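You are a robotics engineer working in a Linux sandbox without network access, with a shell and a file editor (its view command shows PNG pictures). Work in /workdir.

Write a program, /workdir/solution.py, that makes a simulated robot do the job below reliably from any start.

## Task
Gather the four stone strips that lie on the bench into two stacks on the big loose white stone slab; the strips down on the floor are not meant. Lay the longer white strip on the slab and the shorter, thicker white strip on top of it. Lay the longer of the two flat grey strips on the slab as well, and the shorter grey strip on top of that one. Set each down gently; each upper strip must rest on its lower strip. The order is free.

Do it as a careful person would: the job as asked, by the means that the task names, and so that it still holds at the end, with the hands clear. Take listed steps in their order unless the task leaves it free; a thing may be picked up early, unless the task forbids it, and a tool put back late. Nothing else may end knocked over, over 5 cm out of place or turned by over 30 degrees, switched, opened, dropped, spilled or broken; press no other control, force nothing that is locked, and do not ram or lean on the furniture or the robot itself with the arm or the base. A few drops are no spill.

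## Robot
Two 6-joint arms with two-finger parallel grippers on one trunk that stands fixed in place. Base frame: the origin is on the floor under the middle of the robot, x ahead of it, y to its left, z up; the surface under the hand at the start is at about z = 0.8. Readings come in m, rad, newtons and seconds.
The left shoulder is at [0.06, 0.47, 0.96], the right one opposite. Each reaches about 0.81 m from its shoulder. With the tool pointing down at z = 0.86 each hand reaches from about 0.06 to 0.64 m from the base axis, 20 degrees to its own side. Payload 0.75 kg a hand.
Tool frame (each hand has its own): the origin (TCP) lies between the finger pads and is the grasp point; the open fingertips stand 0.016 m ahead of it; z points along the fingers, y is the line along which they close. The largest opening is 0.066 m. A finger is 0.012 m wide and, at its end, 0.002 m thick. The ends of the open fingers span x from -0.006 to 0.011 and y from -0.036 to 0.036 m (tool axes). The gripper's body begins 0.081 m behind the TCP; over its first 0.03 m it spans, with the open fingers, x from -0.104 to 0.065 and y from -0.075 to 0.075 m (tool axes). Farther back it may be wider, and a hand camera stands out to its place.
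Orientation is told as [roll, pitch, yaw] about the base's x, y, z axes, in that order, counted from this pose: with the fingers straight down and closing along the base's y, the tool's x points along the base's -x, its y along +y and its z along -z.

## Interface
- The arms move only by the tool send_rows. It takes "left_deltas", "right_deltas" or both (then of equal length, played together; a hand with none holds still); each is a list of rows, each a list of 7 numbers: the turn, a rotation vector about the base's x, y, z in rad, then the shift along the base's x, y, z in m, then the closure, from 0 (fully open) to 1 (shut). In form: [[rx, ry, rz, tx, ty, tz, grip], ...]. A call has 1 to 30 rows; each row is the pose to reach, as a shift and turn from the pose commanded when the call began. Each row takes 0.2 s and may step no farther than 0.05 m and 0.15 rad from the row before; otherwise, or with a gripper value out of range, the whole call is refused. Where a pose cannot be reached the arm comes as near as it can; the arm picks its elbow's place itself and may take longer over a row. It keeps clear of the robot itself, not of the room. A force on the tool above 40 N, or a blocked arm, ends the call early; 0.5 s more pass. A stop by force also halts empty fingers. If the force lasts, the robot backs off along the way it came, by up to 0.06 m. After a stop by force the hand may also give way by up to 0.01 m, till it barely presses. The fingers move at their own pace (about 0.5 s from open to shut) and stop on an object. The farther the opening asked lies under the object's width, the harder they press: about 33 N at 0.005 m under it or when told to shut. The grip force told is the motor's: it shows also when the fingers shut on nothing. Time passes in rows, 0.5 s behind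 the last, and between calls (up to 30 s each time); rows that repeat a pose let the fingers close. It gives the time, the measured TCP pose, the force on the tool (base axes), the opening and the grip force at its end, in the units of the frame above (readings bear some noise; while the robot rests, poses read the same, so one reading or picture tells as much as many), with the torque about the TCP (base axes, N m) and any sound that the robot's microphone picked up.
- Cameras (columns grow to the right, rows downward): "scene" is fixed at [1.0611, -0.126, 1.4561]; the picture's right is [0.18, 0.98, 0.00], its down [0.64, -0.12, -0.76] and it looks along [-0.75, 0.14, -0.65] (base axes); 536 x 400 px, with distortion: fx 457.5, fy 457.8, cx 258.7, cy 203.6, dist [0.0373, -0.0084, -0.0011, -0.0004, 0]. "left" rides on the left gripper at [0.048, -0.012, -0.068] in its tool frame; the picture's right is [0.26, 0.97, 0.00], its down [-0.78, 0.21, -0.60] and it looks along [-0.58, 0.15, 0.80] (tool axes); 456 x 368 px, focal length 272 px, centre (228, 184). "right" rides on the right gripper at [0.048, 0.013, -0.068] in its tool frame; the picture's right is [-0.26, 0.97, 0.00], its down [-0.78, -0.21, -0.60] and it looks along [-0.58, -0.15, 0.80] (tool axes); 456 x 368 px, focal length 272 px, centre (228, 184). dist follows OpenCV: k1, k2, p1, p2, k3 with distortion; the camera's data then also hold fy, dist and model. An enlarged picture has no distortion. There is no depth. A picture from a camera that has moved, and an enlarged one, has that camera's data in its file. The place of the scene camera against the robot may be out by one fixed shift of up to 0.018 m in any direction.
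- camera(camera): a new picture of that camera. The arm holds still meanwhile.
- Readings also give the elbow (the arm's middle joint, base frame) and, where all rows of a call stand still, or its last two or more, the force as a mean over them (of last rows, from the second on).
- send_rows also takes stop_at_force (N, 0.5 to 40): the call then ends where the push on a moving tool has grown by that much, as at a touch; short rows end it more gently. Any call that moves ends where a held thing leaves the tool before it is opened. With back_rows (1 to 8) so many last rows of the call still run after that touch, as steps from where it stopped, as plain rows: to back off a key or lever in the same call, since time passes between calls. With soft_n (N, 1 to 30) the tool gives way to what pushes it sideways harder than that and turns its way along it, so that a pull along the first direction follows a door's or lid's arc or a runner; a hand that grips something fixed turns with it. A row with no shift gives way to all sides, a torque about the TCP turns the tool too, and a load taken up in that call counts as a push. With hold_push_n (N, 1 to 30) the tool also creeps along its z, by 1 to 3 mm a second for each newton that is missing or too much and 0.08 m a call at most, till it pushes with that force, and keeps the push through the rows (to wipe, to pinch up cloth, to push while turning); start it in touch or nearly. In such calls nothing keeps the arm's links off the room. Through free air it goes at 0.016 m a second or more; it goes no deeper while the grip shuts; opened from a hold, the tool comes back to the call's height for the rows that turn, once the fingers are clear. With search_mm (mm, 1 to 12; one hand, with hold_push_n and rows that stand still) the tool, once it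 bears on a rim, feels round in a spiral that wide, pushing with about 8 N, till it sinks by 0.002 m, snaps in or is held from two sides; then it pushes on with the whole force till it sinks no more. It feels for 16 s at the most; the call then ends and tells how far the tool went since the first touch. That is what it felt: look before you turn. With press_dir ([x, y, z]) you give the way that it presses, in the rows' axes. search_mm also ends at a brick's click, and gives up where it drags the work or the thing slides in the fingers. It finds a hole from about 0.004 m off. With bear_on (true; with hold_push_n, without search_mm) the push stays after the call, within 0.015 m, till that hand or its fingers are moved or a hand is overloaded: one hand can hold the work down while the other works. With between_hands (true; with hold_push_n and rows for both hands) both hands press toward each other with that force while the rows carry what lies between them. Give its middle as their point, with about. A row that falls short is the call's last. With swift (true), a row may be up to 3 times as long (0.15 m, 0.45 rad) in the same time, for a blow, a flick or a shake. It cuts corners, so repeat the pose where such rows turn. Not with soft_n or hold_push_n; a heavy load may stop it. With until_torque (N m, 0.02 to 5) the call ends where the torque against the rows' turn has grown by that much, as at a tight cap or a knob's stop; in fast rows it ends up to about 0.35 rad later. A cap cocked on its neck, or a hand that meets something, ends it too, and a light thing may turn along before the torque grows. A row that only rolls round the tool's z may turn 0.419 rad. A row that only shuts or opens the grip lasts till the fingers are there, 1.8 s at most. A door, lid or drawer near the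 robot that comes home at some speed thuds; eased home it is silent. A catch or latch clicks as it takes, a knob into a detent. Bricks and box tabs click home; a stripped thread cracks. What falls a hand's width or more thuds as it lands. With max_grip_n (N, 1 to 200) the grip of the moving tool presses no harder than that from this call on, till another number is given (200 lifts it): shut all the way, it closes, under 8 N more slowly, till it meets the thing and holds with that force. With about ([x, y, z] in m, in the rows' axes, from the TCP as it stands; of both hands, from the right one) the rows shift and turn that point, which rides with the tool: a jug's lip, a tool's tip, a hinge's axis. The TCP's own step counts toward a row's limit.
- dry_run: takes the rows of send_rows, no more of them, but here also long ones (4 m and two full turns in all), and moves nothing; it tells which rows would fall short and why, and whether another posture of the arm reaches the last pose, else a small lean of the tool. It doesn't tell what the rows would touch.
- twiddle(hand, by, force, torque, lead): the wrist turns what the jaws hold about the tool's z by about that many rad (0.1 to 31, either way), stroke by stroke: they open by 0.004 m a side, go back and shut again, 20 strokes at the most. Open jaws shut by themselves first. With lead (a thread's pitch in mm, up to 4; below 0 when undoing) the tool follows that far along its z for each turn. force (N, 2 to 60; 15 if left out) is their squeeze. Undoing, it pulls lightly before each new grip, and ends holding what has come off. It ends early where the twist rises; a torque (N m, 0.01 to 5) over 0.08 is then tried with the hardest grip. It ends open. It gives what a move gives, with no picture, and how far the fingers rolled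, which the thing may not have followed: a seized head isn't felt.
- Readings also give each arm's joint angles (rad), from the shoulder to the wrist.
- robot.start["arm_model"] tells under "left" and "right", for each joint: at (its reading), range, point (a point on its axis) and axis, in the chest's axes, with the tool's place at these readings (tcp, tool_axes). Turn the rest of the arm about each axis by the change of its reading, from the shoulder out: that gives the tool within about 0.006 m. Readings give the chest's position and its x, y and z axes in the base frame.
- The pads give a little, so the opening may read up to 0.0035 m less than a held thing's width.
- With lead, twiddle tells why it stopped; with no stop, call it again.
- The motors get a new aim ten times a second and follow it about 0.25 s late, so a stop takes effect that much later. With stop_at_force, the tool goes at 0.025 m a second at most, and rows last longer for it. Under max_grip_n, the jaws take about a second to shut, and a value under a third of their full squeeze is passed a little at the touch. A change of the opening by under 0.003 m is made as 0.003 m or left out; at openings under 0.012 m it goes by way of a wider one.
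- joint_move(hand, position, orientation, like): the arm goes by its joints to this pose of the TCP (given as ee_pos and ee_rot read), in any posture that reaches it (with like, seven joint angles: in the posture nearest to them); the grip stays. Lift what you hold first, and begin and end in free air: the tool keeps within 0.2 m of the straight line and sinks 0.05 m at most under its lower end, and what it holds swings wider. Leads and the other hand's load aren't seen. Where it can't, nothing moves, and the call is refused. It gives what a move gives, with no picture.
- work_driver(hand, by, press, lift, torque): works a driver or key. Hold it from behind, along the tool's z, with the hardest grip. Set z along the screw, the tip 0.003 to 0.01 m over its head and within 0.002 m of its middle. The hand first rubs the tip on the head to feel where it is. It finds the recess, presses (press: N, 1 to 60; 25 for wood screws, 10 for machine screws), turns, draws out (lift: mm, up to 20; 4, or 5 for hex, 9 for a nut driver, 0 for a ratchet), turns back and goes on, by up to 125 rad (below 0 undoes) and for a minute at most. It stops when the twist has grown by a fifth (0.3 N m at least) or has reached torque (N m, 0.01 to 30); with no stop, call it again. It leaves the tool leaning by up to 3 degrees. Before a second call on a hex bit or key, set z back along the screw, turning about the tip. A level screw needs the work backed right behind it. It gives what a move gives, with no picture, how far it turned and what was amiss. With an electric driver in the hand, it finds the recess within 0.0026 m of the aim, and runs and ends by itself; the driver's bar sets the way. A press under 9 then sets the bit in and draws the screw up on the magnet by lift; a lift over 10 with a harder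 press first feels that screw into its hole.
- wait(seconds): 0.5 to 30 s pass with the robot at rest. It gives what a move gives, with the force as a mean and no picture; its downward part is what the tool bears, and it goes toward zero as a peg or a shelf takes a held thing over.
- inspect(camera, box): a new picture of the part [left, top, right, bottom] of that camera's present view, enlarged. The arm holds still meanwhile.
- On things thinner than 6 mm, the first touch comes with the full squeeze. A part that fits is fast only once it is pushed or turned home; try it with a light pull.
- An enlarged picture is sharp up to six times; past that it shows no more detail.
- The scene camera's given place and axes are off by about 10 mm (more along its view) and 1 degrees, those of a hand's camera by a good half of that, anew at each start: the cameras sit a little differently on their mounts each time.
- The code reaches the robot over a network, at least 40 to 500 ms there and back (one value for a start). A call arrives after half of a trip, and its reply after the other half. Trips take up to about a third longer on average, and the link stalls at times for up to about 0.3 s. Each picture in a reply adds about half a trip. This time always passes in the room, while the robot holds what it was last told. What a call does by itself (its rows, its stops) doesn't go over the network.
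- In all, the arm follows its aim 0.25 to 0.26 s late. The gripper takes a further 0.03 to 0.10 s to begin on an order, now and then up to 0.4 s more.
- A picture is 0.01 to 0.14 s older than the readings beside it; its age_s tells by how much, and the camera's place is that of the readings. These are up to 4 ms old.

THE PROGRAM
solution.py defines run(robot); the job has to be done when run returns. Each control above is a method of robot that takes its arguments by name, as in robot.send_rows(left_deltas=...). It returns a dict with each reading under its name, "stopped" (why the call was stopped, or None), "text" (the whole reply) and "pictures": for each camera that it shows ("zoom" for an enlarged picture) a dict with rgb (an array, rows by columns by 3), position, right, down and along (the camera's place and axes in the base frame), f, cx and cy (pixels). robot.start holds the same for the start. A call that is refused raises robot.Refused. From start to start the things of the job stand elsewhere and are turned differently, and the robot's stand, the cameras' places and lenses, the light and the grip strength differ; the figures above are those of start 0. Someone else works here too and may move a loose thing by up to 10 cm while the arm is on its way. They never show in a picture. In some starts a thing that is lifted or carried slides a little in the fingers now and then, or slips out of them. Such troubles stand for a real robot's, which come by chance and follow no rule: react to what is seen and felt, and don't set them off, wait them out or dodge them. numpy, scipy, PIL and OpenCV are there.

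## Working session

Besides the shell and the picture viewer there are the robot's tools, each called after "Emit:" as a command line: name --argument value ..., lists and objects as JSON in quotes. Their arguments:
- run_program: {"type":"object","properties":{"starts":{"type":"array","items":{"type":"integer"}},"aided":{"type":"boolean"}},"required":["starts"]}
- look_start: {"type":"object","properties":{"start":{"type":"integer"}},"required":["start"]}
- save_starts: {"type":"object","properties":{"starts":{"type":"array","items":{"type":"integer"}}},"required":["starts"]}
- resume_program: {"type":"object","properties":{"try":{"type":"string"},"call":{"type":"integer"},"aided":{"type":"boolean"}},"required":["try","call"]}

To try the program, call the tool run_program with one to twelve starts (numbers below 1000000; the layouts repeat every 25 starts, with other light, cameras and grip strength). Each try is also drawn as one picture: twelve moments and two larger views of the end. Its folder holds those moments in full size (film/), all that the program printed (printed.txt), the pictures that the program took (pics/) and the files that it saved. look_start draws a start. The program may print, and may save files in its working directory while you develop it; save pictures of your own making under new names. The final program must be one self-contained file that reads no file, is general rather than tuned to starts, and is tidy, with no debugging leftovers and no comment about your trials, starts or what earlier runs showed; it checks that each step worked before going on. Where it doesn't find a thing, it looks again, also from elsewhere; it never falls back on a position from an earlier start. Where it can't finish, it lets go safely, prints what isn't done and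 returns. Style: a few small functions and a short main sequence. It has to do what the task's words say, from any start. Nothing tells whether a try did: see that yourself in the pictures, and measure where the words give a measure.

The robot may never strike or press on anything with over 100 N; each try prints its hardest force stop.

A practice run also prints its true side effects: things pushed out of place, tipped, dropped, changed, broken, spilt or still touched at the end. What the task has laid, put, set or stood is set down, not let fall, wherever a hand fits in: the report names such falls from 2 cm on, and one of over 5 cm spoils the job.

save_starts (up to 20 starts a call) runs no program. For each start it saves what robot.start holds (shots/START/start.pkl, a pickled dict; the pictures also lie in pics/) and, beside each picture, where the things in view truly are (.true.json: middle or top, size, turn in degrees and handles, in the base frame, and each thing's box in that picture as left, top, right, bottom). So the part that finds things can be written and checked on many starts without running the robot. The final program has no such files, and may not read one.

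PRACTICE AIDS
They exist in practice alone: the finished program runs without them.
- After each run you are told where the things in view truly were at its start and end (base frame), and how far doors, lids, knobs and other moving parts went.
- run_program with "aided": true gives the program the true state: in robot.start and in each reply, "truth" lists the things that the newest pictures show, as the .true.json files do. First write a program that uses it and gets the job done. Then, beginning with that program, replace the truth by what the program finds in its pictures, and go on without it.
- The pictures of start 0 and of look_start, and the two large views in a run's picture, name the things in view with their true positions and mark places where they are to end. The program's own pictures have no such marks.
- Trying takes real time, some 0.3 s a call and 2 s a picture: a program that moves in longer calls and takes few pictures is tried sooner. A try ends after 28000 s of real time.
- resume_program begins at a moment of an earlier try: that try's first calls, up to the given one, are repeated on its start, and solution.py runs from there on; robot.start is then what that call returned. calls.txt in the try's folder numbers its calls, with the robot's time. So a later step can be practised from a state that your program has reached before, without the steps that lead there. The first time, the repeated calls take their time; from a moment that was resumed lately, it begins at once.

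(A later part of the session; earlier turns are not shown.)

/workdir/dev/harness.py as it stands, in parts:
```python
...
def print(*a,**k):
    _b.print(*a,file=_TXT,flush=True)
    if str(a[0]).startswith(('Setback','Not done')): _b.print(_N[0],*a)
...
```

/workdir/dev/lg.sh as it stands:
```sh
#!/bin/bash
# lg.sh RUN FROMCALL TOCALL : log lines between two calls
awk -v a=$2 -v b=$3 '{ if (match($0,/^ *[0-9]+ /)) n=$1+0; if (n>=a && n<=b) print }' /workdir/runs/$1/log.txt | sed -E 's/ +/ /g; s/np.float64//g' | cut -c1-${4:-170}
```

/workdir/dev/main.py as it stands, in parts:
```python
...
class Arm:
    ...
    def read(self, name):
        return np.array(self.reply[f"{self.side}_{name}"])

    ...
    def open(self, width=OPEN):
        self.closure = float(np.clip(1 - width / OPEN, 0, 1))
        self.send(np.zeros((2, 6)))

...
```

Emit:
run_program --starts '[203,204,205,206,207,208,209,210]' --aided true

```text
start 203: the program ran to its end; ended at 1086 s after 748 calls; force stops 0; side effects: slab white was pushed out of place; picture: runs/026_start203/film.png
truly, at the start (base frame, m): stone strip middle [0.457, 0.245, 0.81], turned 173.0 degrees; white stone slab middle [0.39, 0.0, 0.807], turned -21.0 degrees; stone strip middle [0.465, 0.451, 0.815], turned -87.0 degrees; broken stone strip middle [0.421, -0.225, 0.806], turned -175.0 degrees; broken stone strip middle [0.493, -0.312, 0.806], turned -176.0 degrees; spanner middle [0.665, 0.15, 0.804], turned 94.0 degrees; bench scale tare button middle [0.734, 0.095, 0.819], slid to -0.0 (shut 0.0, open 0.002); batch card middle [0.72, -0.15, 0.801], turned 90.0 degrees; rubber stamp middle [0.45, -0.49, 0.839], turned 90.0 degrees; finished tile middle [0.59, 0.51, 0.805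], turned 91.0 degrees; spray bottle middle [0.78, 0.34, 0.935], turned -100.0 degrees
truly, at the end (base frame, m): stone strip middle [0.337, 0.123, 0.825], turned -154.0 degrees; white stone slab middle [0.361, 0.077, 0.807], turned 2.0 degrees; stone strip middle [0.385, 0.05, 0.854], turned 3.0 degrees; broken stone strip middle [0.361, 0.038, 0.821], turned -156.0 degrees; broken stone strip middle [0.354, 0.035, 0.833], turned -156.0 degrees; rubber stamp middle [0.45, -0.49, 0.839], turned 90.0 degrees
truly, parts that move: bench scale tare button slides from 0 (shut) to 2 (open) mm: -0 at the start, -0 to -0 on the way, -0 at the end; spray bottle trigger turns from 0 (shut) to 20 (open) degrees: -0 at the start, -0 to -0 on the way, -0 at the end
57 Setback: the short grey strip has been moved.
189 Setback: TEST SHOVE while holding short white, from [0.39, 0.0, 0.807] -21.0
206 Setback: TEST SHOVE to [0.361, 0.077, 0.807] 2.0
241 Setback: the long grey strip isn't where it was seen.
248 Setback: the long grey strip isn't where it was seen.
293 Setback: the long grey strip isn't where it was seen.
338 Setback: the long grey strip isn't where it was seen.
383 Setback: the long grey strip isn't where it was seen.
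428 Setback: the long grey strip isn't where it was seen.
473 Setback: the long grey strip isn't where it was seen.
518 Setback: the long grey strip isn't where it was seen.
563 Setback: the long grey strip isn't where it was seen.
608 Setback: the long grey strip isn't where it was seen.
653 Setback: the long grey strip isn't where it was seen.
748 Not done: the long grey strip doesn't rest on the slab.
748 Not done: the short grey strip doesn't rest on the long grey strip.

start 204: the program ran to its end; ended at 516 s after 304 calls; force stops 1, the hardest at 40 N; side effects: none; picture: runs/026_start204/film.png
truly, at the start (base frame, m): stone strip middle [0.37, 0.153, 0.81], turned 2.0 degrees; white stone slab middle [0.37, -0.035, 0.807], turned 178.0 degrees; stone strip middle [0.374, 0.395, 0.815], turned 21.0 degrees; broken stone strip middle [0.432, -0.218, 0.806], turned 4.0 degrees; broken stone strip middle [0.392, -0.369, 0.806], turned 44.0 degrees; rubber stamp middle [0.45, -0.49, 0.839], turned 90.0 degrees; batch card middle [0.72, -0.15, 0.801], turned 90.0 degrees; spanner middle [0.665, 0.15, 0.804], turned 94.0 degrees
truly, at the end (base frame, m): stone strip middle [0.38, -0.009, 0.825], turned 8.0 degrees; white stone slab middle [0.377, -0.084, 0.807], turned 175.0 degrees; stone strip middle [0.375, -0.009, 0.85], turned 8.0 degrees; broken stone strip middle [0.362, -0.132, 0.821], turned 23.0 degrees; broken stone strip middle [0.359, -0.133, 0.833], turned 23.0 degrees; rubber stamp middle [0.45, -0.49, 0.839], turned 90.0 degrees
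truly, parts that move: bench scale tare button slides from 0 (shut) to 2 (open) mm: -0 at the start, -0 to -0 on the way, -0 at the end
66 Setback: TEST SHOVE while holding short grey, from [0.37, -0.035, 0.807] 178.0
84 Setback: TEST SHOVE to [0.377, -0.084, 0.807] 175.0
99 Setback: the place for the short grey strip has changed.
138 Setback: the short grey strip slipped out of the fingers.

start 205: the program ran to its end; ended at 1353 s after 751 calls; force stops 0; side effects: broken strip tipped; slab white was pushed out of place; picture: runs/026_start205/film.png
truly, at the start (base frame, m): stone strip middle [0.474, 0.258, 0.81], turned -2.0 degrees; white stone slab middle [0.394, 0.014, 0.807], turned -166.0 degrees; stone strip middle [0.384, 0.442, 0.815], turned -162.0 degrees; broken stone strip middle [0.45, -0.21, 0.806], turned -180.0 degrees; broken stone strip middle [0.561, -0.31, 0.806], turned 158.0 degrees; spanner middle [0.665, 0.15, 0.804], turned 94.0 degrees
truly, at the end (base frame, m): stone strip middle [0.346, 0.125, 0.825], turned 49.0 degrees; white stone slab middle [0.378, 0.092, 0.807], turned -151.0 degrees; stone strip middle [0.348, 0.128, 0.85], turned -131.0 degrees; broken stone strip middle [0.36, 0.051, 0.821], turned -122.0 degrees; broken stone strip middle [0.326, 0.058, 0.825], turned -127.0 degrees; rubber stamp middle [0.45, -0.49, 0.839], turned 90.0 degrees
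truly, parts that move: bench scale tare button slides from 0 (shut) to 2 (open) mm: -0 at the start, -0 to -0 on the way, -0 at the end
17 Setback: the long grey strip has been moved.
179 Setback: TEST SHOVE while holding short white, from [0.394, 0.014, 0.807] -166.0
196 Setback: TEST SHOVE to [0.378, 0.092, 0.807] -151.0
218 Setback: the place for the short white strip has changed.
262 Setback: a finger landed on something beside the long grey strip.
299 Setback: a finger landed on something beside the long grey strip.
334 Setback: a finger landed on something beside the long grey strip.
344 Setback: the long grey strip isn't where it was seen.
351 Setback: the long grey strip isn't where it was seen.
396 Setback: the long grey strip isn't where it was seen.
441 Setback: the long grey strip isn't where it was seen.
486 Setback: the long grey strip isn't where it was seen.
531 Setback: the long grey strip isn't where it was seen.
576 Setback: the long grey strip isn't where it was seen.
751 Not done: the long grey strip doesn't rest on the slab.
751 Not done: the short grey strip doesn't rest on the long grey strip.

start 206: the program ran to its end; ended at 1117 s after 585 calls; force stops 1, the hardest at 40 N; side effects: slab white was pushed out of place; picture: runs/026_start206/film.png
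truly, at the start (base frame, m): stone strip middle [0.415, 0.336, 0.81], turned -6.0 degrees; white stone slab middle [0.441, 0.057, 0.807], turned 11.0 degrees; stone strip middle [0.381, 0.414, 0.815], turned 172.0 degrees; broken stone strip middle [0.413, -0.212, 0.806], turned 2.0 degrees; broken stone strip middle [0.45, -0.26, 0.806], turned -180.0 degrees
truly, at the end (base frame, m): stone strip middle [0.416, 0.344, 0.817], turned -7.0 degrees; white stone slab middle [0.441, 0.14, 0.807], turned 20.0 degrees; stone strip middle [0.38, 0.417, 0.815], turned 173.0 degrees; broken stone strip middle [0.387, 0.11, 0.821], turned 58.0 degrees; broken stone strip middle [0.385, 0.105, 0.833], turned -122.0 degrees; rubber stamp middle [0.45, -0.44, 0.839], turned 90.0 degrees
truly, parts that move: bench scale tare button slides from 0 (shut) to 2 (open) mm: -0 at the start, -0 to -0 on the way, -0 at the end
124 Setback: TEST SHOVE while holding long white, from [0.441, 0.057, 0.807] 11.0
139 Setback: TEST SHOVE to [0.441, 0.14, 0.807] 20.0
153 Setback: the place for the long white strip has changed.
259 Setback: the short grey strip isn't on the long grey strip.
346 Setback: the fingers didn't shut on the long white strip.
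369 Setback: the fingers didn't shut on the long white strip.
393 Setback: the fingers didn't shut on the long white strip.
416 Setback: the fingers didn't shut on the long white strip.
439 Setback: the fingers didn't shut on the long white strip.
462 Setback: the fingers didn't shut on the long white strip.
485 Setback: the fingers didn't shut on the long white strip.
508 Setback: the fingers didn't shut on the long white strip.
531 Setback: the fingers didn't shut on the long white strip.
554 Setback: the fingers didn't shut on the long white strip.
578 Setback: the fingers didn't shut on the long white strip.
585 Not done: the long white strip doesn't rest on the slab.
585 Not done: the short white strip doesn't rest on the long white strip.

start 207: the program ran to its end; ended at 864 s after 391 calls; force stops 1, the hardest at 40 N; side effects: slab white was pushed out of place; picture: runs/026_start207/film.png
truly, at the start (base frame, m): stone strip middle [0.382, 0.296, 0.81], turned -174.0 degrees; white stone slab middle [0.356, 0.064, 0.807], turned 81.0 degrees; stone strip middle [0.343, 0.475, 0.815], turned -148.0 degrees; broken stone strip middle [0.499, -0.172, 0.806], turned -10.0 degrees; broken stone strip middle [0.361, -0.363, 0.806], turned -60.0 degrees; rubber stamp middle [0.45, -0.44, 0.839], turned 90.0 degrees; batch card middle [0.72, -0.1, 0.801], turned 90.0 degrees; ink pad middle [0.59, -0.41, 0.808], turned 90.0 degrees
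truly, at the end (base frame, m): stone strip middle [0.322, 0.037, 0.825], turned -134.0 degrees; white stone slab middle [0.362, -0.01, 0.807], turned 78.0 degrees; stone strip middle [0.324, 0.035, 0.85], turned -134.0 degrees; broken stone strip middle [0.358, -0.058, 0.821], turned 48.0 degrees; broken stone strip middle [0.359, -0.366, 0.806], turned -60.0 degrees; rubber stamp middle [0.45, -0.44, 0.839], turned 90.0 degrees
truly, parts that move: bench scale tare button slides from 0 (shut) to 2 (open) mm: -0 at the start, -0 to -0 on the way, -0 at the end
72 Setback: TEST SHOVE while holding short grey, from [0.356, 0.064, 0.807] 81.0
90 Setback: TEST SHOVE to [0.362, -0.01, 0.807] 78.0
116 Setback: the place for the short grey strip has changed.
140 Setback: the right arm didn't get to where it was sent.
155 Setback: the right arm didn't get to where it was sent.
170 Setback: the right arm didn't get to where it was sent.
185 Setback: the right arm didn't get to where it was sent.
200 Setback: the right arm didn't get to where it was sent.
215 Setback: the right arm didn't get to where it was sent.
230 Setback: the right arm didn't get to where it was sent.
245 Setback: the right arm didn't get to where it was sent.
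260 Setback: the right arm didn't get to where it was sent.
275 Setback: the right arm didn't get to where it was sent.
285 Setback: the long grey strip isn't where it was seen.
391 Not done: the long grey strip doesn't rest on the slab.
391 Not done: the short grey strip doesn't rest on the long grey strip.

start 208: the program ran to its end; ended at 1592 s after 1016 calls; force stops 1, the hardest at 40 N; side effects: strip tipped; broken strip tipped; slab white was pushed out of place; picture: runs/026_start208/film.png
truly, at the start (base frame, m): stone strip middle [0.492, 0.25, 0.81], turned 174.0 degrees; white stone slab middle [0.421, 0.04, 0.807], turned 7.0 degrees; stone strip middle [0.531, 0.345, 0.815], turned -15.0 degrees; broken stone strip middle [0.489, -0.192, 0.806], turned 9.0 degrees; broken stone strip middle [0.391, -0.343, 0.806], turned -41.0 degrees; rubber stamp middle [0.5, -0.49, 0.839], turned 90.0 degrees
truly, at the end (base frame, m): stone strip middle [0.388, 0.19, 0.825], turned -135.0 degrees; white stone slab middle [0.403, 0.131, 0.807], turned 23.0 degrees; stone strip middle [0.379, 0.197, 0.85], turned 46.0 degrees; broken stone strip middle [0.376, 0.068, 0.821], turned 44.0 degrees; broken stone strip middle [0.368, 0.079, 0.833], turned 45.0 degrees; rubber stamp middle [0.5, -0.49, 0.839], turned 90.0 degrees
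truly, parts that move: bench scale tare button slides from 0 (shut) to 2 (open) mm: -0 at the start, -0 to -0 on the way, -0 at the end
118 Setback: the long white strip has been moved.
187 Setback: TEST SHOVE while holding short white, from [0.421, 0.04, 0.807] 7.0
203 Setback: TEST SHOVE to [0.403, 0.131, 0.807] 23.0
233 Setback: the long grey strip has been moved.
248 Setback: the long grey strip has been moved.
271 Setback: the fingers didn't shut on the long grey strip.
281 Setback: the long grey strip isn't where it was seen.
288 Setback: the long grey strip isn't where it was seen.
333 Setback: the long grey strip isn't where it was seen.
378 Setback: the long grey strip isn't where it was seen.
423 Setback: the long grey strip isn't where it was seen.
468 Setback: the long grey strip isn't where it was seen.
513 Setback: the long grey strip isn't where it was seen.
558 Setback: the long grey strip isn't where it was seen.
636 Setback: the short white strip isn't on the long white strip.
804 Setback: the short grey strip isn't on the long grey strip.
881 Setback: a finger landed on something beside the short grey strip.
923 Setback: a finger landed on something beside the short grey strip.

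start 209: the program ran to its end; ended at 1319 s after 709 calls; force stops 1, the hardest at 40 N; side effects: broken strip tipped; slab white was pushed out of place; broken strip was dropped, not set down; broken stone strip was let fall 5 cm into its place; picture: runs/026_start209/film.png
truly, at the start (base frame, m): stone strip middle [0.492, 0.289, 0.81], turned -177.0 degrees; white stone slab middle [0.388, 0.038, 0.807], turned 88.0 degrees; stone strip middle [0.413, 0.45, 0.815], turned 86.0 degrees; broken stone strip middle [0.53, -0.178, 0.806], turned -2.0 degrees; broken stone strip middle [0.339, -0.259, 0.806], turned -14.0 degrees; finished tile middle [0.59, 0.51, 0.805], turned 91.0 degrees; spanner middle [0.665, 0.15, 0.804], turned 94.0 degrees; spray bottle middle [0.78, 0.34, 0.935], turned -100.0 degrees; wax block middle [0.73, 0.5, 0.815], turned 94.0 degrees; bench scale tare button middle [0.734, 0.095, 0.819], slid to -0.0 (shut 0.0, open 0.002); batch card middle [0.72, -0.15, 0.801], turned 90.0 degrees
truly, at the end (base frame, m): stone strip middle [0.492, 0.295, 0.817], turned -176.0 degrees; white stone slab middle [0.385, 0.112, 0.807], turned 97.0 degrees; stone strip middle [0.413, 0.45, 0.815], turned 86.0 degrees; broken stone strip middle [0.342, 0.121, 0.821], turned 55.0 degrees; broken stone strip middle [0.348, 0.126, 0.833], turned 52.0 degrees
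truly, parts that move: bench scale tare button slides from 0 (shut) to 2 (open) mm: -0 at the start, -0 to -0 on the way, -0 at the end
it was sent.
601 Setback: the right arm didn't get to where it was sent.
604 Setback: the right arm didn't get to where it was sent.
607 Setback: the right arm didn't get to where it was sent.
610 Setback: the right arm didn't get to where it was sent.
613 Setback: the right arm didn't get to where it was sent.
616 Setback: the right arm didn't get to where it was sent.
619 Setback: the right arm didn't get to where it was sent.
622 Setback: the right arm didn't get to where it was sent.
625 Setback: the right arm didn't get to where it was sent.
628 Setback: the right arm didn't get to where it was sent.
631 Setback: the right arm didn't get to where it was sent.
634 Setback: the right arm didn't get to where it was sent.
637 Setback: the right arm didn't get to where it was sent.
640 Setback: the right arm didn't get to where it was sent.
643 Setback: the right arm didn't get to where it was sent.
646 Setback: the right arm didn't get to where it was sent.
649 Setback: the right arm didn't get to where it was sent.
652 Setback: the right arm didn't get to where it was sent.
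655 Setback: the right arm didn't get to where it was sent.
658 Setback: the right arm didn't get to where it was sent.
661 Setback: the right arm didn't get to where it was sent.
664 Setback: the right arm didn't get to where it was sent.
667 Setback: the right arm didn't get to where it was sent.
670 Setback: the right arm didn't get to where it was sent.
673 Setback: the right arm didn't get to where it was sent.
676 Setback: the right arm didn't get to where it was sent.
679 Setback: the right arm didn't get to where it was sent.
682 Setback: the right arm didn't get to where it was sent.
685 Setback: the right arm didn't get to where it was sent.
688 Setback: the right arm didn't get to where it was sent.
691 Setback: the right arm didn't get to where it was sent.
694 Setback: the right arm didn't get to where it was sent.
697 Setback: the right arm didn't get to where it was sent.
700 Setback: the right arm didn't get to where it was sent.
703 Setback: the right arm didn't get to where it was sent.
706 Setback: the right arm didn't get to where it was sent.
709 Setback: the right arm didn't get to where it was sent.
709 Not done: the long grey strip doesn't rest on the slab.
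709 Not done: the short grey strip doesn't rest on the long grey strip.
709 Not done: the long white strip doesn't rest on the slab.
709 Not done: the short white strip doesn't rest on the long white strip.

start 210: the program ran to its end; ended at 1368 s after 698 calls; force stops 0; side effects: broken strip tipped; slab white was pushed out of place; picture: runs/026_start210/film.png
truly, at the start (base frame, m): stone strip middle [0.503, 0.229, 0.81], turned -2.0 degrees; white stone slab middle [0.45, 0.017, 0.807], turned 5.0 degrees; stone strip middle [0.403, 0.349, 0.815], turned 161.0 degrees; broken stone strip middle [0.532, -0.216, 0.806], turned -170.0 degrees; broken stone strip middle [0.435, -0.305, 0.806], turned 166.0 degrees; rubber stamp middle [0.5, -0.49, 0.839], turned 90.0 degrees; batch card middle [0.77, -0.15, 0.801], turned 90.0 degrees; ink pad middle [0.64, -0.46, 0.808], turned 90.0 degrees
truly, at the end (base frame, m): stone strip middle [0.396, 0.142, 0.825], turned 36.0 degrees; white stone slab middle [0.433, 0.096, 0.807], turned 20.0 degrees; stone strip middle [0.401, 0.151, 0.85], turned -144.0 degrees; broken stone strip middle [0.427, 0.041, 0.821], turned -140.0 degrees; broken stone strip middle [0.413, 0.06, 0.825], turned -140.0 degrees; rubber stamp middle [0.5, -0.49, 0.839], turned 90.0 degrees
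truly, parts that move: bench scale tare button slides from 0 (shut) to 2 (open) mm: -0 at the start, -0 to -0 on the way, -0 at the end
17 Setback: the long grey strip has been moved.
185 Setback: TEST SHOVE while holding short white, from [0.45, 0.017, 0.807] 5.0
204 Setback: TEST SHOVE to [0.433, 0.096, 0.807] 20.0
223 Setback: the place for the short white strip has changed.
242 Setback: the long grey strip isn't where it was seen.
249 Setback: the long grey strip isn't where it was seen.
294 Setback: the long grey strip isn't where it was seen.
339 Setback: the long grey strip isn't where it was seen.
384 Setback: the long grey strip isn't where it was seen.
429 Setback: the long grey strip isn't where it was seen.
474 Setback: the long grey strip isn't where it was seen.
519 Setback: the long grey strip isn't where it was seen.
564 Setback: the long grey strip isn't where it was seen.
637 Setback: a finger landed on something beside the long grey strip.
698 Not done: the long grey strip doesn't rest on the slab.
698 Not done: the short grey strip doesn't rest on the long grey strip.
```

```bash
cd /workdir/dev; cp main.py ../solution.py; cp main.py main_v10.py
python - <<'E'
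import glob,re
n=0; moved=[]; strips=[]
for f in sorted(glob.glob('../runs/0*/log.txt')):
    r=f.split('/')[2]
    if r[:3] in('025','026'): continue
    t=open(f).read()
    if '=== PICK' not in t: continue
    n+=1
    s=re.findall(r'TRUTH slab (\[.*?\]) (\S+)',t)
    if s: moved.append((r,s[:3]))
print(n,'runs; slab truth changed in',moved)
E
echo; ./lg.sh 026_start207 116 156 190 | grep -v "feel_down"
```

```text
65 runs; slab truth changed in [('011_start25', [('[0.447, -0.027, 0.807]', '168.0')])]

116 right carry.go tip [ 0.3523 -0.3614 0.8435] yaw 125.2 err [10. 13. 2.] [-2.7 -3. 0.3] F [-0.2 1. 2.8] w 0.0193 
Setback: the place for the short grey strip has changed.
 TRUTH short grey [0.355, -0.366, 0.837] -59.0 tilt 2 [0.829, 0.846]
 TRUTH short grey [0.357, -0.366, 0.827] -59.0 tilt 2 [0.818, 0.835]
 TRUTH short grey [0.358, -0.363, 0.816] -60.0 tilt 2 [0.808, 0.824]
 TRUTH short grey [0.358, -0.366, 0.809] -60.0 tilt 2 [0.801, 0.818]
 TRUTH short grey [0.36, -0.366, 0.806] -60.0 tilt 1 [0.8, 0.812]
126 right withdraw.rise tip [ 0.3663 -0.375 0.8631] yaw 125.2 err [ 6. -7. -3.] [ 5.3 -0. 5.1] F [ -0.4 0.4 -10.4] w 0.0393 
128 right withdraw.go tip [ 0.236 -0.2978 1.0303] yaw 0.7 err [-40. 21. 12.] [6. 2.2 0.3] F [-6.5 -6.7 -6.5] w 0.066 
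131 SURVEY {'slab': [0.47], 'long white': [0.47, 0.19, 0.49, 0.47, 0.19, 0.49], 'short white': [0.17, 0.19, 0.48, 0.26, 0.19, 0.48], 'long grey': [0.35, 0.29, 0.15, 0.35, 0.29, 0.15], 'short
 slab [ 0.3481 -0.0183 0.8 ] 78.3 truth [0.362, -0.01, 0.807] 78.0 tilt 0
 short white [0.3314 0.462 0.8 ] -148.2 truth [0.343, 0.475, 0.815] -148.0 tilt 0
 long white [0.3695 0.2861 0.8 ] 6.3 truth [0.382, 0.296, 0.81] -174.0 tilt 0
 long grey [ 0.3436 -0.0668 0.815 ] -132.4 truth [0.358, -0.058, 0.821] 48.0 tilt 0
 short grey [ 0.3432 -0.3727 0.8 ] -60.0 truth [0.359, -0.366, 0.806] -60.0 tilt 0
=== PICK long grey
132 right pick.overview.go tip [0.4266 0.0105 0.923 ] yaw -122.7 err [-44. 14. 165.] [-10.9 -19.4 -6.9] F [-14.5 -20.1 -3.6] w 0.066 
133 right pick.overview.go tip [0.4268 0.0124 0.9232] yaw -122.8 err [-42. 18. 165.] [-10.7 -17.5 -6.7] F [-15.8 -19.5 -4.5] w 0.066 
134 right pick.overview.go tip [0.4277 0.0125 0.9235] yaw -123.2 err [-34. 22. 160.] [ -9.8 -17.4 -6.4] F [-11.6 -13.4 -1.8] w 0.066 
 fit#81 pick.overview.locate ['long grey'] [ 0.3652 -0.0686 0.815 ] yaw -129.1 score 0.33/0.95 tilt [ 1.1 -0.2] 0.3s
138 right pick.hover.go tip [ 0.4149 -0.0058 0.9043] yaw -123.5 err [ 193. -138. 98.] [49.8 62.7 52.3] F [16.3 20.7 -1.2] w 0.058 
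139 right pick.hover.go tip [ 0.4093 -0.0143 0.8988] yaw -123.8 err [ 174. -120. 93.] [44.1 54.2 46.8] F [14.7 19.5 -1.1] w 0.058 
140 right pick.hover.go tip [ 0.4017 -0.0302 0.8878] yaw -124.5 err [139. -83. 82.] [36.5 38.4 35.8] F [13.8 17.8 -1. ] w 0.058 
Setback: the right arm didn't get to where it was sent.
141 right withdraw.rise tip [ 0.4023 -0.0369 0.9506] yaw -124.7 err [ 6. -5. -3.] [5.2 1.8 3.6] F [-0.2 0. -8.1] w 0.058 
143 right withdraw.go tip [ 0.2299 -0.3005 1.048 ] yaw -0.3 err [-9. 49. -5.] [-0.1 -0.5 18. ] F [7.3 9. 3.4] w 0.066 
146 SURVEY {'slab': [0.47], 'long white': [0.47, 0.13, 0.49, 0.47, 0.13, 0.49], 'short white': [0.16, 0.07, 0.48, 0.26, 0.07, 0.48], 'long grey': [0.36, 0.29, 0.16, 0.36, 0.29, 0.16], 'short
 slab [ 0.3482 -0.0182 0.8 ] 78.4 truth [0.362, -0.01, 0.807] 78.0 tilt 0
 long white [0.3695 0.286 0.8 ] -173.8 truth [0.382, 0.296, 0.81] -174.0 tilt 0
 short white [0.3314 0.4619 0.8 ] 32.0 truth [0.343, 0.475, 0.815] -148.0 tilt 0
 short grey [ 0.3433 -0.3729 0.8 ] 120.0 truth [0.359, -0.366, 0.806] -60.0 tilt 0
 long grey [ 0.3435 -0.067 0.815 ] -132.5 truth [0.358, -0.058, 0.821] 48.0 tilt 0
=== PICK long grey
147 right pick.overview.go tip [0.4246 0.0044 0.9249] yaw -122.7 err [-52. 13. 164.] [-12.9 -25.3 -5. ] F [-15.4 -19.5 -5.2] w 0.066 
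148 right pick.overview.go tip [0.426 0.0069 0.9259] yaw -122.7 err [-44. 9. 165.] [-11.6 -22.7 -4. ] F [-1. -1. 1.9] w 0.066 
149 right pick.overview.go tip [0.426 0.0079 0.9256] yaw -122.8 err [-43. 13. 164.] [-11.5 -21.7 -4.3] F [-15.3 -18.5 -3.6] w 0.066 
 fit#107 pick.overview.locate ['long grey'] [ 0.3656 -0.0668 0.815 ] yaw -129.4 score 0.36/1.00 tilt [0.3 0.2] 0.3s
153 right pick.hover.go tip [ 0.4191 -0.0005 0.9144] yaw -123.3 err [ 211. -164. 104.] [53.5 66.3 62.4] F [16.2 20.4 0. ] w 0.058 
154 right pick.hover.go tip [ 0.4097 -0.0152 0.9034] yaw -123.9 err [ 181. -126. 95.] [44.1 51.6 51.4] F [14.8 19.8 -0.6] w 0.058 
155 right pick.hover.go tip [ 0.4049 -0.0226 0.8976] yaw -123.9 err [ 160. -110. 95.] [39.3 44.2 45.6] F [13.7 19. -0.9] w 0.058 
Setback: the right arm didn't get to where it was sent.
156 right withdraw.rise tip [ 0.4048 -0.0341 0.9603] yaw -124.5 err [ 4. -3. -10.] [ 6. -1.6 3.9] F [-0.9 0.2 -8.7] w 0.058 
```

```bash
cd /workdir/dev; grep -n "Setback" ../runs/026_start209/log.txt | head -20; grep "^[0-9]* Setback" ../runs/026_start209/printed.txt | head -14
```

```text
32:Setback: the long grey strip slipped out of the fingers.
61:Setback: a finger landed on something beside the long grey strip.
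141:Setback: the short grey strip slipped out of the fingers.
171:Setback: the short grey strip slipped out of the fingers.
217:Setback: the short grey strip isn't on the long grey strip.
233:Setback: the short grey strip isn't where it was seen.
262:Setback: the short grey strip isn't where it was seen.
314:Setback: a finger landed on something beside the short grey strip.
345:Setback: the short grey strip slipped out of the fingers.
432:Setback: TEST SHOVE while holding long white, from [0.388, 0.038, 0.807] 88.0
448:Setback: TEST SHOVE to [0.385, 0.112, 0.807] 97.0
475:Setback: the place for the long white strip has changed.
561:Setback: the right arm didn't get to where it was sent.
566:Setback: the right arm didn't get to where it was sent.
570:Setback: the right arm didn't get to where it was sent.
574:Setback: the right arm didn't get to where it was sent.
578:Setback: the right arm didn't get to where it was sent.
582:Setback: the right arm didn't get to where it was sent.
586:Setback: the right arm didn't get to where it was sent.
590:Setback: the right arm didn't get to where it was sent.
34 Setback: the long grey strip slipped out of the fingers.
66 Setback: a finger landed on something beside the long grey strip.
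137 Setback: the short grey strip slipped out of the fingers.
165 Setback: the short grey strip slipped out of the fingers.
216 Setback: the short grey strip isn't on the long grey strip.
230 Setback: the short grey strip isn't where it was seen.
279 Setback: the short grey strip isn't where it was seen.
351 Setback: a finger landed on something beside the short grey strip.
385 Setback: the short grey strip slipped out of the fingers.
473 Setback: TEST SHOVE while holding long white, from [0.388, 0.038, 0.807] 88.0
491 Setback: TEST SHOVE to [0.385, 0.112, 0.807] 97.0
505 Setback: the place for the long white strip has changed.
569 Setback: the right arm didn't get to where it was sent.
574 Setback: the right arm didn't get to where it was sent.
```

```bash
cd /workdir/dev; ./lg.sh 026_start209 118 300 170 | grep -v "feel_down\|withdraw\|long white\|short white"
```

```text
 slab [0.3889 0.0466 0.8 ] 87.3 truth [0.388, 0.038, 0.807] 88.0 tilt 0
 long grey [ 0.3605 -0.0231 0.815 ] -33.2 truth [0.36, -0.032, 0.821] -33.0 tilt 0
 short grey [ 0.337 -0.2571 0.8 ] -14.7 truth [0.339, -0.259, 0.806] -14.0 tilt 0
=== PICK short grey
120 right pick.overview.go tip [ 0.2171 -0.2397 0.9129] yaw -14.6 err [-14. 9. 1.] [-2.6 -6. -2.1] F [ 1. -0.5 6.7] w 0.0658 
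 fit#108 pick.overview.locate ['short grey'] [ 0.3415 -0.2603 0.8 ] yaw -14.8 score 0.47/1.00 tilt [ 0. -1.3] 0.3s
124 right pick.hover.go tip [ 0.3392 -0.264 0.8359] yaw -15.0 err [-4. 6. -4.] [-2.3 -3.6 -1.1] F [-9.6 -5.7 2.7] w 0.0437 
 fit#109 pick.hover.locate ['short grey'] [ 0.3426 -0.2593 0.8 ] yaw -14.5 score 0.28/0.69 tilt [ 0.3 -1.8] 0.2s
 CHANGE short grey 0.0 call 127
 grip Grip(name='short grey', lean=(0.0), hang=0.0) offset [ 0.0044 -0.0033 0. ] mount [-0.0065 0.0012 0.0062]
 TRUTH short grey [0.338, -0.261, 0.846] -14.0 tilt 1 [0.839, 0.853]
135 right carry.go tip [ 0.3418 -0.2595 0.8397] yaw -14.8 err [-6. 9. -5.] [-0.8 -0.3 -2.3] F [ 0.1 1.2 -12.2] w 0.0196 
 TRUTH short grey [0.342, -0.215, 0.85] -14.0 tilt 1 [0.843, 0.857]
136 right carry.go tip [ 0.3457 -0.2136 0.8438] yaw -14.8 err [-7. 7. -5.] [-1.4 0.2 1.8] F [-10.5 -10.2 -1.3] w 0.0196 
 TRUTH short grey [0.349, -0.186, 0.806] -13.0 tilt 0 [0.8, 0.812]
Setback: the short grey strip slipped out of the fingers.
 slab [0.3889 0.0466 0.8 ] 87.4 truth [0.388, 0.038, 0.807] 88.0 tilt 0
 short grey [ 0.3478 -0.1818 0.8 ] 166.6 truth [0.349, -0.186, 0.806] -13.0 tilt 0
 long grey [ 0.3605 -0.0231 0.815 ] -33.3 truth [0.36, -0.032, 0.821] -33.0 tilt 0
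=== PICK short grey
145 right pick.overview.go tip [ 0.2333 -0.1597 0.9127] yaw -13.3 err [-15. 8. 2.] [-1.8 -2.6 -2.3] F [ -5.5 -10.4 0.2] w 0.0661 
 fit#135 pick.overview.locate ['short grey'] [ 0.3508 -0.1859 0.8 ] yaw -14.3 score 0.46/1.00 tilt [-0.4 -0.6] 0.3s
149 right pick.hover.go tip [ 0.348 -0.1878 0.8345] yaw -14.6 err [-6. 5. -6.] [-2.8 -2. -2.5] F [-9.8 -8.5 3.4] w 0.0441 
 fit#136 pick.hover.locate ['short grey'] [ 0.3584 -0.1865 0.8 ] yaw -13.6 score 0.29/0.72 tilt [-1.1 -0.3] 0.1s
 CHANGE short grey 0.0 call 152
 TRUTH short grey [0.348, -0.189, 0.806] -13.0 tilt 0 [0.8, 0.812]
 grip Grip(name='short grey', lean=(0.0), hang=0.0) offset [ 0.003 -0.0041 0. ] mount [-0.0065 0.0012 0.0062]
 TRUTH short grey [0.352, -0.186, 0.846] -13.0 tilt 0 [0.84, 0.853]
162 right carry.go tip [ 0.3611 -0.1854 0.8405] yaw -13.8 err [-3. 1. -4.] [ 2.7 1.1 -1.5] F [ 0.7 0.6 -11.7] w 0.0192 
 TRUTH short grey [0.352, -0.144, 0.868] -13.0 tilt 1 [0.861, 0.876]
163 right carry.go tip [ 0.3609 -0.1435 0.8625] yaw -13.8 err [ 9. -11. -4.] [0.8 4.3 5.5] F [-11.1 -11.8 -1. ] w 0.0192 
 TRUTH short grey [0.354, -0.106, 0.865] -18.0 tilt 1 [0.858, 0.872]
164 right carry.go tip [ 0.3625 -0.1055 0.859 ] yaw -18.6 err [ 1. -7. 4.] [0.8 3.7 2. ] F [-10.8 -14.5 -1.6] w 0.0192 
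 TRUTH short grey [0.351, -0.079, 0.826] -28.0 tilt 94 [0.815, 0.836]
Setback: the short grey strip slipped out of the fingers.
 TRUTH short grey [0.352, -0.077, 0.825] -28.0 tilt 90 [0.815, 0.835]
173 right survey.look_closer.overview.go tip [0.2543 0.036 0.9197] yaw -34.7 err [-31. 4. 5.] [ -3.6 -5.5 -10.2] F [-11.8 -20.5 -4.1] w 0.0661 
 fit#162 survey.look_closer.overview.locate ['long grey'] [ 0.3424 -0.0284 0.815 ] yaw -34.4 score 0.33/0.90 tilt [3.5 1.1] 0.3s
 fit#163 survey.look_closer.locate ['short grey'] [ 0.3433 -0.0963 0.815 ] yaw -34.1 score 0.29/1.00 tilt [5.8 1.9] 0.6s
 slab [0.3889 0.0466 0.8 ] 87.3 truth [0.388, 0.038, 0.807] 88.0 tilt 0
 short grey [ 0.3606 -0.0232 0.827 ] -33.4 truth [0.352, -0.077, 0.825] -28.0 tilt 90
 long grey [ 0.3606 -0.0232 0.815 ] -33.4 truth [0.36, -0.032, 0.821] -33.0 tilt 0
177 right check.go tip [ 0.3615 -0.0354 0.9136] yaw -34.0 err [-20. 8. 5.] [-3.5 -3.5 -5.4] F [-13. -19.8 -3.2] w 0.0661 
179 right check.tap.go tip [ 0.3631 -0.033 0.8663] yaw -34.4 err [-12. 8. -1.] [-1.9 -1.1 -2.7] F [0.8 2.5 5.4] w 0.0 
189 right check.rise tip [ 0.3674 -0.0327 0.8816] yaw -34.6 err [-10. 7. -2.] [ 2.7 -0.5 -5.4] F [ 1.5 1.1 -9.4] w 0.0 
191 right check.tap.go tip [ 0.3719 -0.0205 0.8787] yaw -34.4 err [ 13. -11. -2.] [1.9 4. 9.7] F [-12.7 -18.6 -1.3] w 0.0 
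192 right check.tap.go tip [ 0.3711 -0.0225 0.869 ] yaw -34.3 err [ 8. -6. 0.] [1.1 2. 0. ] F [3. 6. 4.5] w 0.0 
203 right check.rise tip [ 0.3685 -0.0273 0.8789] yaw -34.4 err [-18. 11. -3.] [ 0.2 -1.6 -8. ] F [ 0.6 0.5 -7.5] w 0.0 
205 right check.tap.go tip [ 0.3602 -0.0399 0.8738] yaw -34.4 err [-2. 1. -1.] [ 0.3 -0.6 4.8] F [14.3 21.4 -0.8] w 0.0 
216 right check.rise tip [ 0.3614 -0.039 0.8831] yaw -34.3 err [-1. -2. 0.] [ 3.2 2.3 -3.9] F [ 1.2 1.8 -8.4] w 0.0 
Setback: the short grey strip isn't on the long grey strip.
224 right survey.look_closer.overview.go tip [0.2557 0.0363 0.9192] yaw -34.6 err [-25. 7. 6.] [ -2.9 -5.9 -10.7] F [-10.6 -20.9 -3.5] w 0.0658 
 fit#189 survey.look_closer.overview.locate ['long grey'] [ 0.3476 -0.0264 0.815 ] yaw -33.7 score 0.33/0.88 tilt [2. 3.2] 0.4s
 fit#190 survey.look_closer.locate ['short grey'] [ 0.3511 -0.0904 0.815 ] yaw -31.1 score 0.29/0.86 tilt [2.6 2.4] 0.5s
 slab [0.389 0.0467 0.8 ] 87.3 truth [0.388, 0.038, 0.807] 88.0 tilt 0
 long grey [ 0.3614 -0.0227 0.815 ] -33.5 truth [0.36, -0.031, 0.821] -33.0 tilt 0
 short grey [ 0.3649 -0.0867 0.815 ] -31.1 truth [0.352, -0.077, 0.825] -28.0 tilt 90
=== PICK short grey
228 right pick.overview.go tip [ 0.2466 -0.0331 0.9226] yaw -30.7 err [-25. 5. 7.] [-1.2 -4.9 -7.4] F [ -6.7 -17.3 -3. ] w 0.0658 
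 fit#191 pick.overview.locate ['short grey'] [ 0.3547 -0.0763 0.815 ] yaw -28.4 score 0.13/1.00 tilt [-2.1 -0.5] 0.3s
Setback: the short grey strip isn't where it was seen.
235 left survey.search.go tip [0.2189 0.0523 1.0414] yaw 0.0 err [23. 5. -0.] [-1.1 2.3 -8.6] F [ -8.1 20.8 -11.5] w 0.0661 
238 left survey.search.go tip [0.2228 0.1495 1.0523] yaw -0.2 err [ 2. 3. -3.] [ 2.8 -0.5 2.3] F [ 7.1 -14.1 8. ] w 0.0661 
241 left survey.search.go tip [0.2208 0.2496 1.0528] yaw 0.1 err [-11. -0. 2.] [ 0.8 -0.4 2.8] F [ 7.3 -10.6 7.6] w 0.0661 
244 left survey.search.go tip [0.2209 0.3499 1.0556] yaw 0.1 err [-7. -5. 2.] [ 0.9 -0.1 5.6] F [ 8.4 -6.7 5.7] w 0.0661 
247 left survey.search.go tip [0.2146 0.4523 1.0494] yaw -0.2 err [-3. 3. -4.] [-5.4 2.3 -0.6] F [ 9.5 -1.3 6.3] w 0.0661 
250 left survey.search.go tip [0.2209 0.5528 1.0484] yaw -0.3 err [-12. 17. -5.] [ 0.9 2.8 -1.6] F [-9. -4.4 -7.7] w 0.0661 
254 right survey.search.go tip [ 0.2172 -0.0523 1.0449] yaw 0.2 err [-22. 10. 3.] [-2.8 -2.3 -5.1] F [ -5.9 -18. -8.4] w 0.0658 
257 right survey.search.go tip [ 0.2217 -0.1493 1.0498] yaw 0.3 err [-10. 6. 5.] [ 1.7 0.7 -0.2] F [ 5.7 14.9 6.2] w 0.0658 
260 right survey.search.go tip [ 0.219 -0.2534 1.0525] yaw 0.1 err [11. -4. 2.] [-1. -3.4 2.5] F [ 7.4 10.8 5.2] w 0.0658 
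263 right survey.search.go tip [ 0.2205 -0.3519 1.0552] yaw 0.1 err [12. -7. 2.] [ 0.5 -1.9 5.2] F [8.6 7.1 4.4] w 0.0658 
266 right survey.search.go tip [ 0.2181 -0.4514 1.0557] yaw 0.1 err [9. 3. 2.] [-1.9 -1.4 5.7] F [10.1 2.7 5.9] w 0.0658 
269 right survey.search.go tip [ 0.2187 -0.5506 1.0475] yaw 0.2 err [ 7. 14. 4.] [-1.3 -0.6 -2.5] F [-7. 3.5 -6.5] w 0.0658 
273 right survey.look_closer.overview.go tip [0.2592 0.0393 0.919 ] yaw -34.1 err [-27. -7. 8.] [ 2.1 -1.9 -10.9] F [-11.8 -21.7 -4.1] w 0.0658 
 fit#229 survey.look_closer.overview.locate ['long grey'] [ 0.3634 -0.0369 0.815 ] yaw -34.1 score 0.35/0.88 tilt [2.7 4.6] 0.3s
 fit#230 survey.look_closer.locate ['short grey'] [ 0.3426 -0.0832 0.815 ] yaw -28.6 score 0.27/0.83 tilt [ 1.5 -1.4] 0.5s
 slab [0.3889 0.0467 0.8 ] 87.3 truth [0.388, 0.038, 0.807] 88.0 tilt 0
 long grey [ 0.361 -0.0226 0.815 ] 146.6 truth [0.36, -0.031, 0.821] -33.0 tilt 0
 short grey [ 0.3402 -0.0689 0.815 ] -28.6 truth [0.352, -0.077, 0.825] -28.0 tilt 90
=== PICK short grey
277 right pick.overview.go tip [ 0.2365 -0.0287 0.9211] yaw -28.1 err [-24. 5. 9.] [-0.3 -3.1 -8.9] F [ -5.8 -16.8 -3.7] w 0.0658 
 fit#231 pick.overview.locate ['short grey'] [ 0.3509 -0.0792 0.815 ] yaw -28.6 score 0.14/1.00 tilt [-0.6 -3.8] 0.3s
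Setback: the short grey strip isn't where it was seen.
284 left survey.search.go tip [0.2238 0.0492 1.0412] yaw 0.2 err [30. 2. 4.] [ 3.8 -0.8 -8.8] F [ -7.8 21.2 -11.6] w 0.0661 
287 left survey.search.go tip [0.2224 0.1484 1.0469] yaw -0.4 err [ 9. 4. -7.] [ 2.4 -1.6 -3.1] F [ 7.4 -14.9 7. ] w 0.0661 
290 left survey.search.go tip [0.2202 0.2475 1.0531] yaw -0.3 err [-11. -2. -5.] [ 0.2 -2.5 3.1] F [ 7.8 -11. 6.2] w 0.0661 
293 left survey.search.go tip [0.2183 0.3543 1.0529] yaw -0.2 err [-3. 3. -3.] [-1.7 4.3 2.9] F [ 8.2 -7.2 6.3] w 0.0661 
296 left survey.search.go tip [0.2199 0.4512 1.0521] yaw -0.1 err [-7. -4. -2.] [-0.1 1.2 2.1] F [ 9.8 -2.6 6.2] w 0.0661 
299 left survey.search.go tip [0.2223 0.5494 1.0492] yaw -0.1 err [-7. 14. -1.] [ 2.3 -0.6 -0.8] F [-8. -4.4 -7.5] w 0.0661 
```

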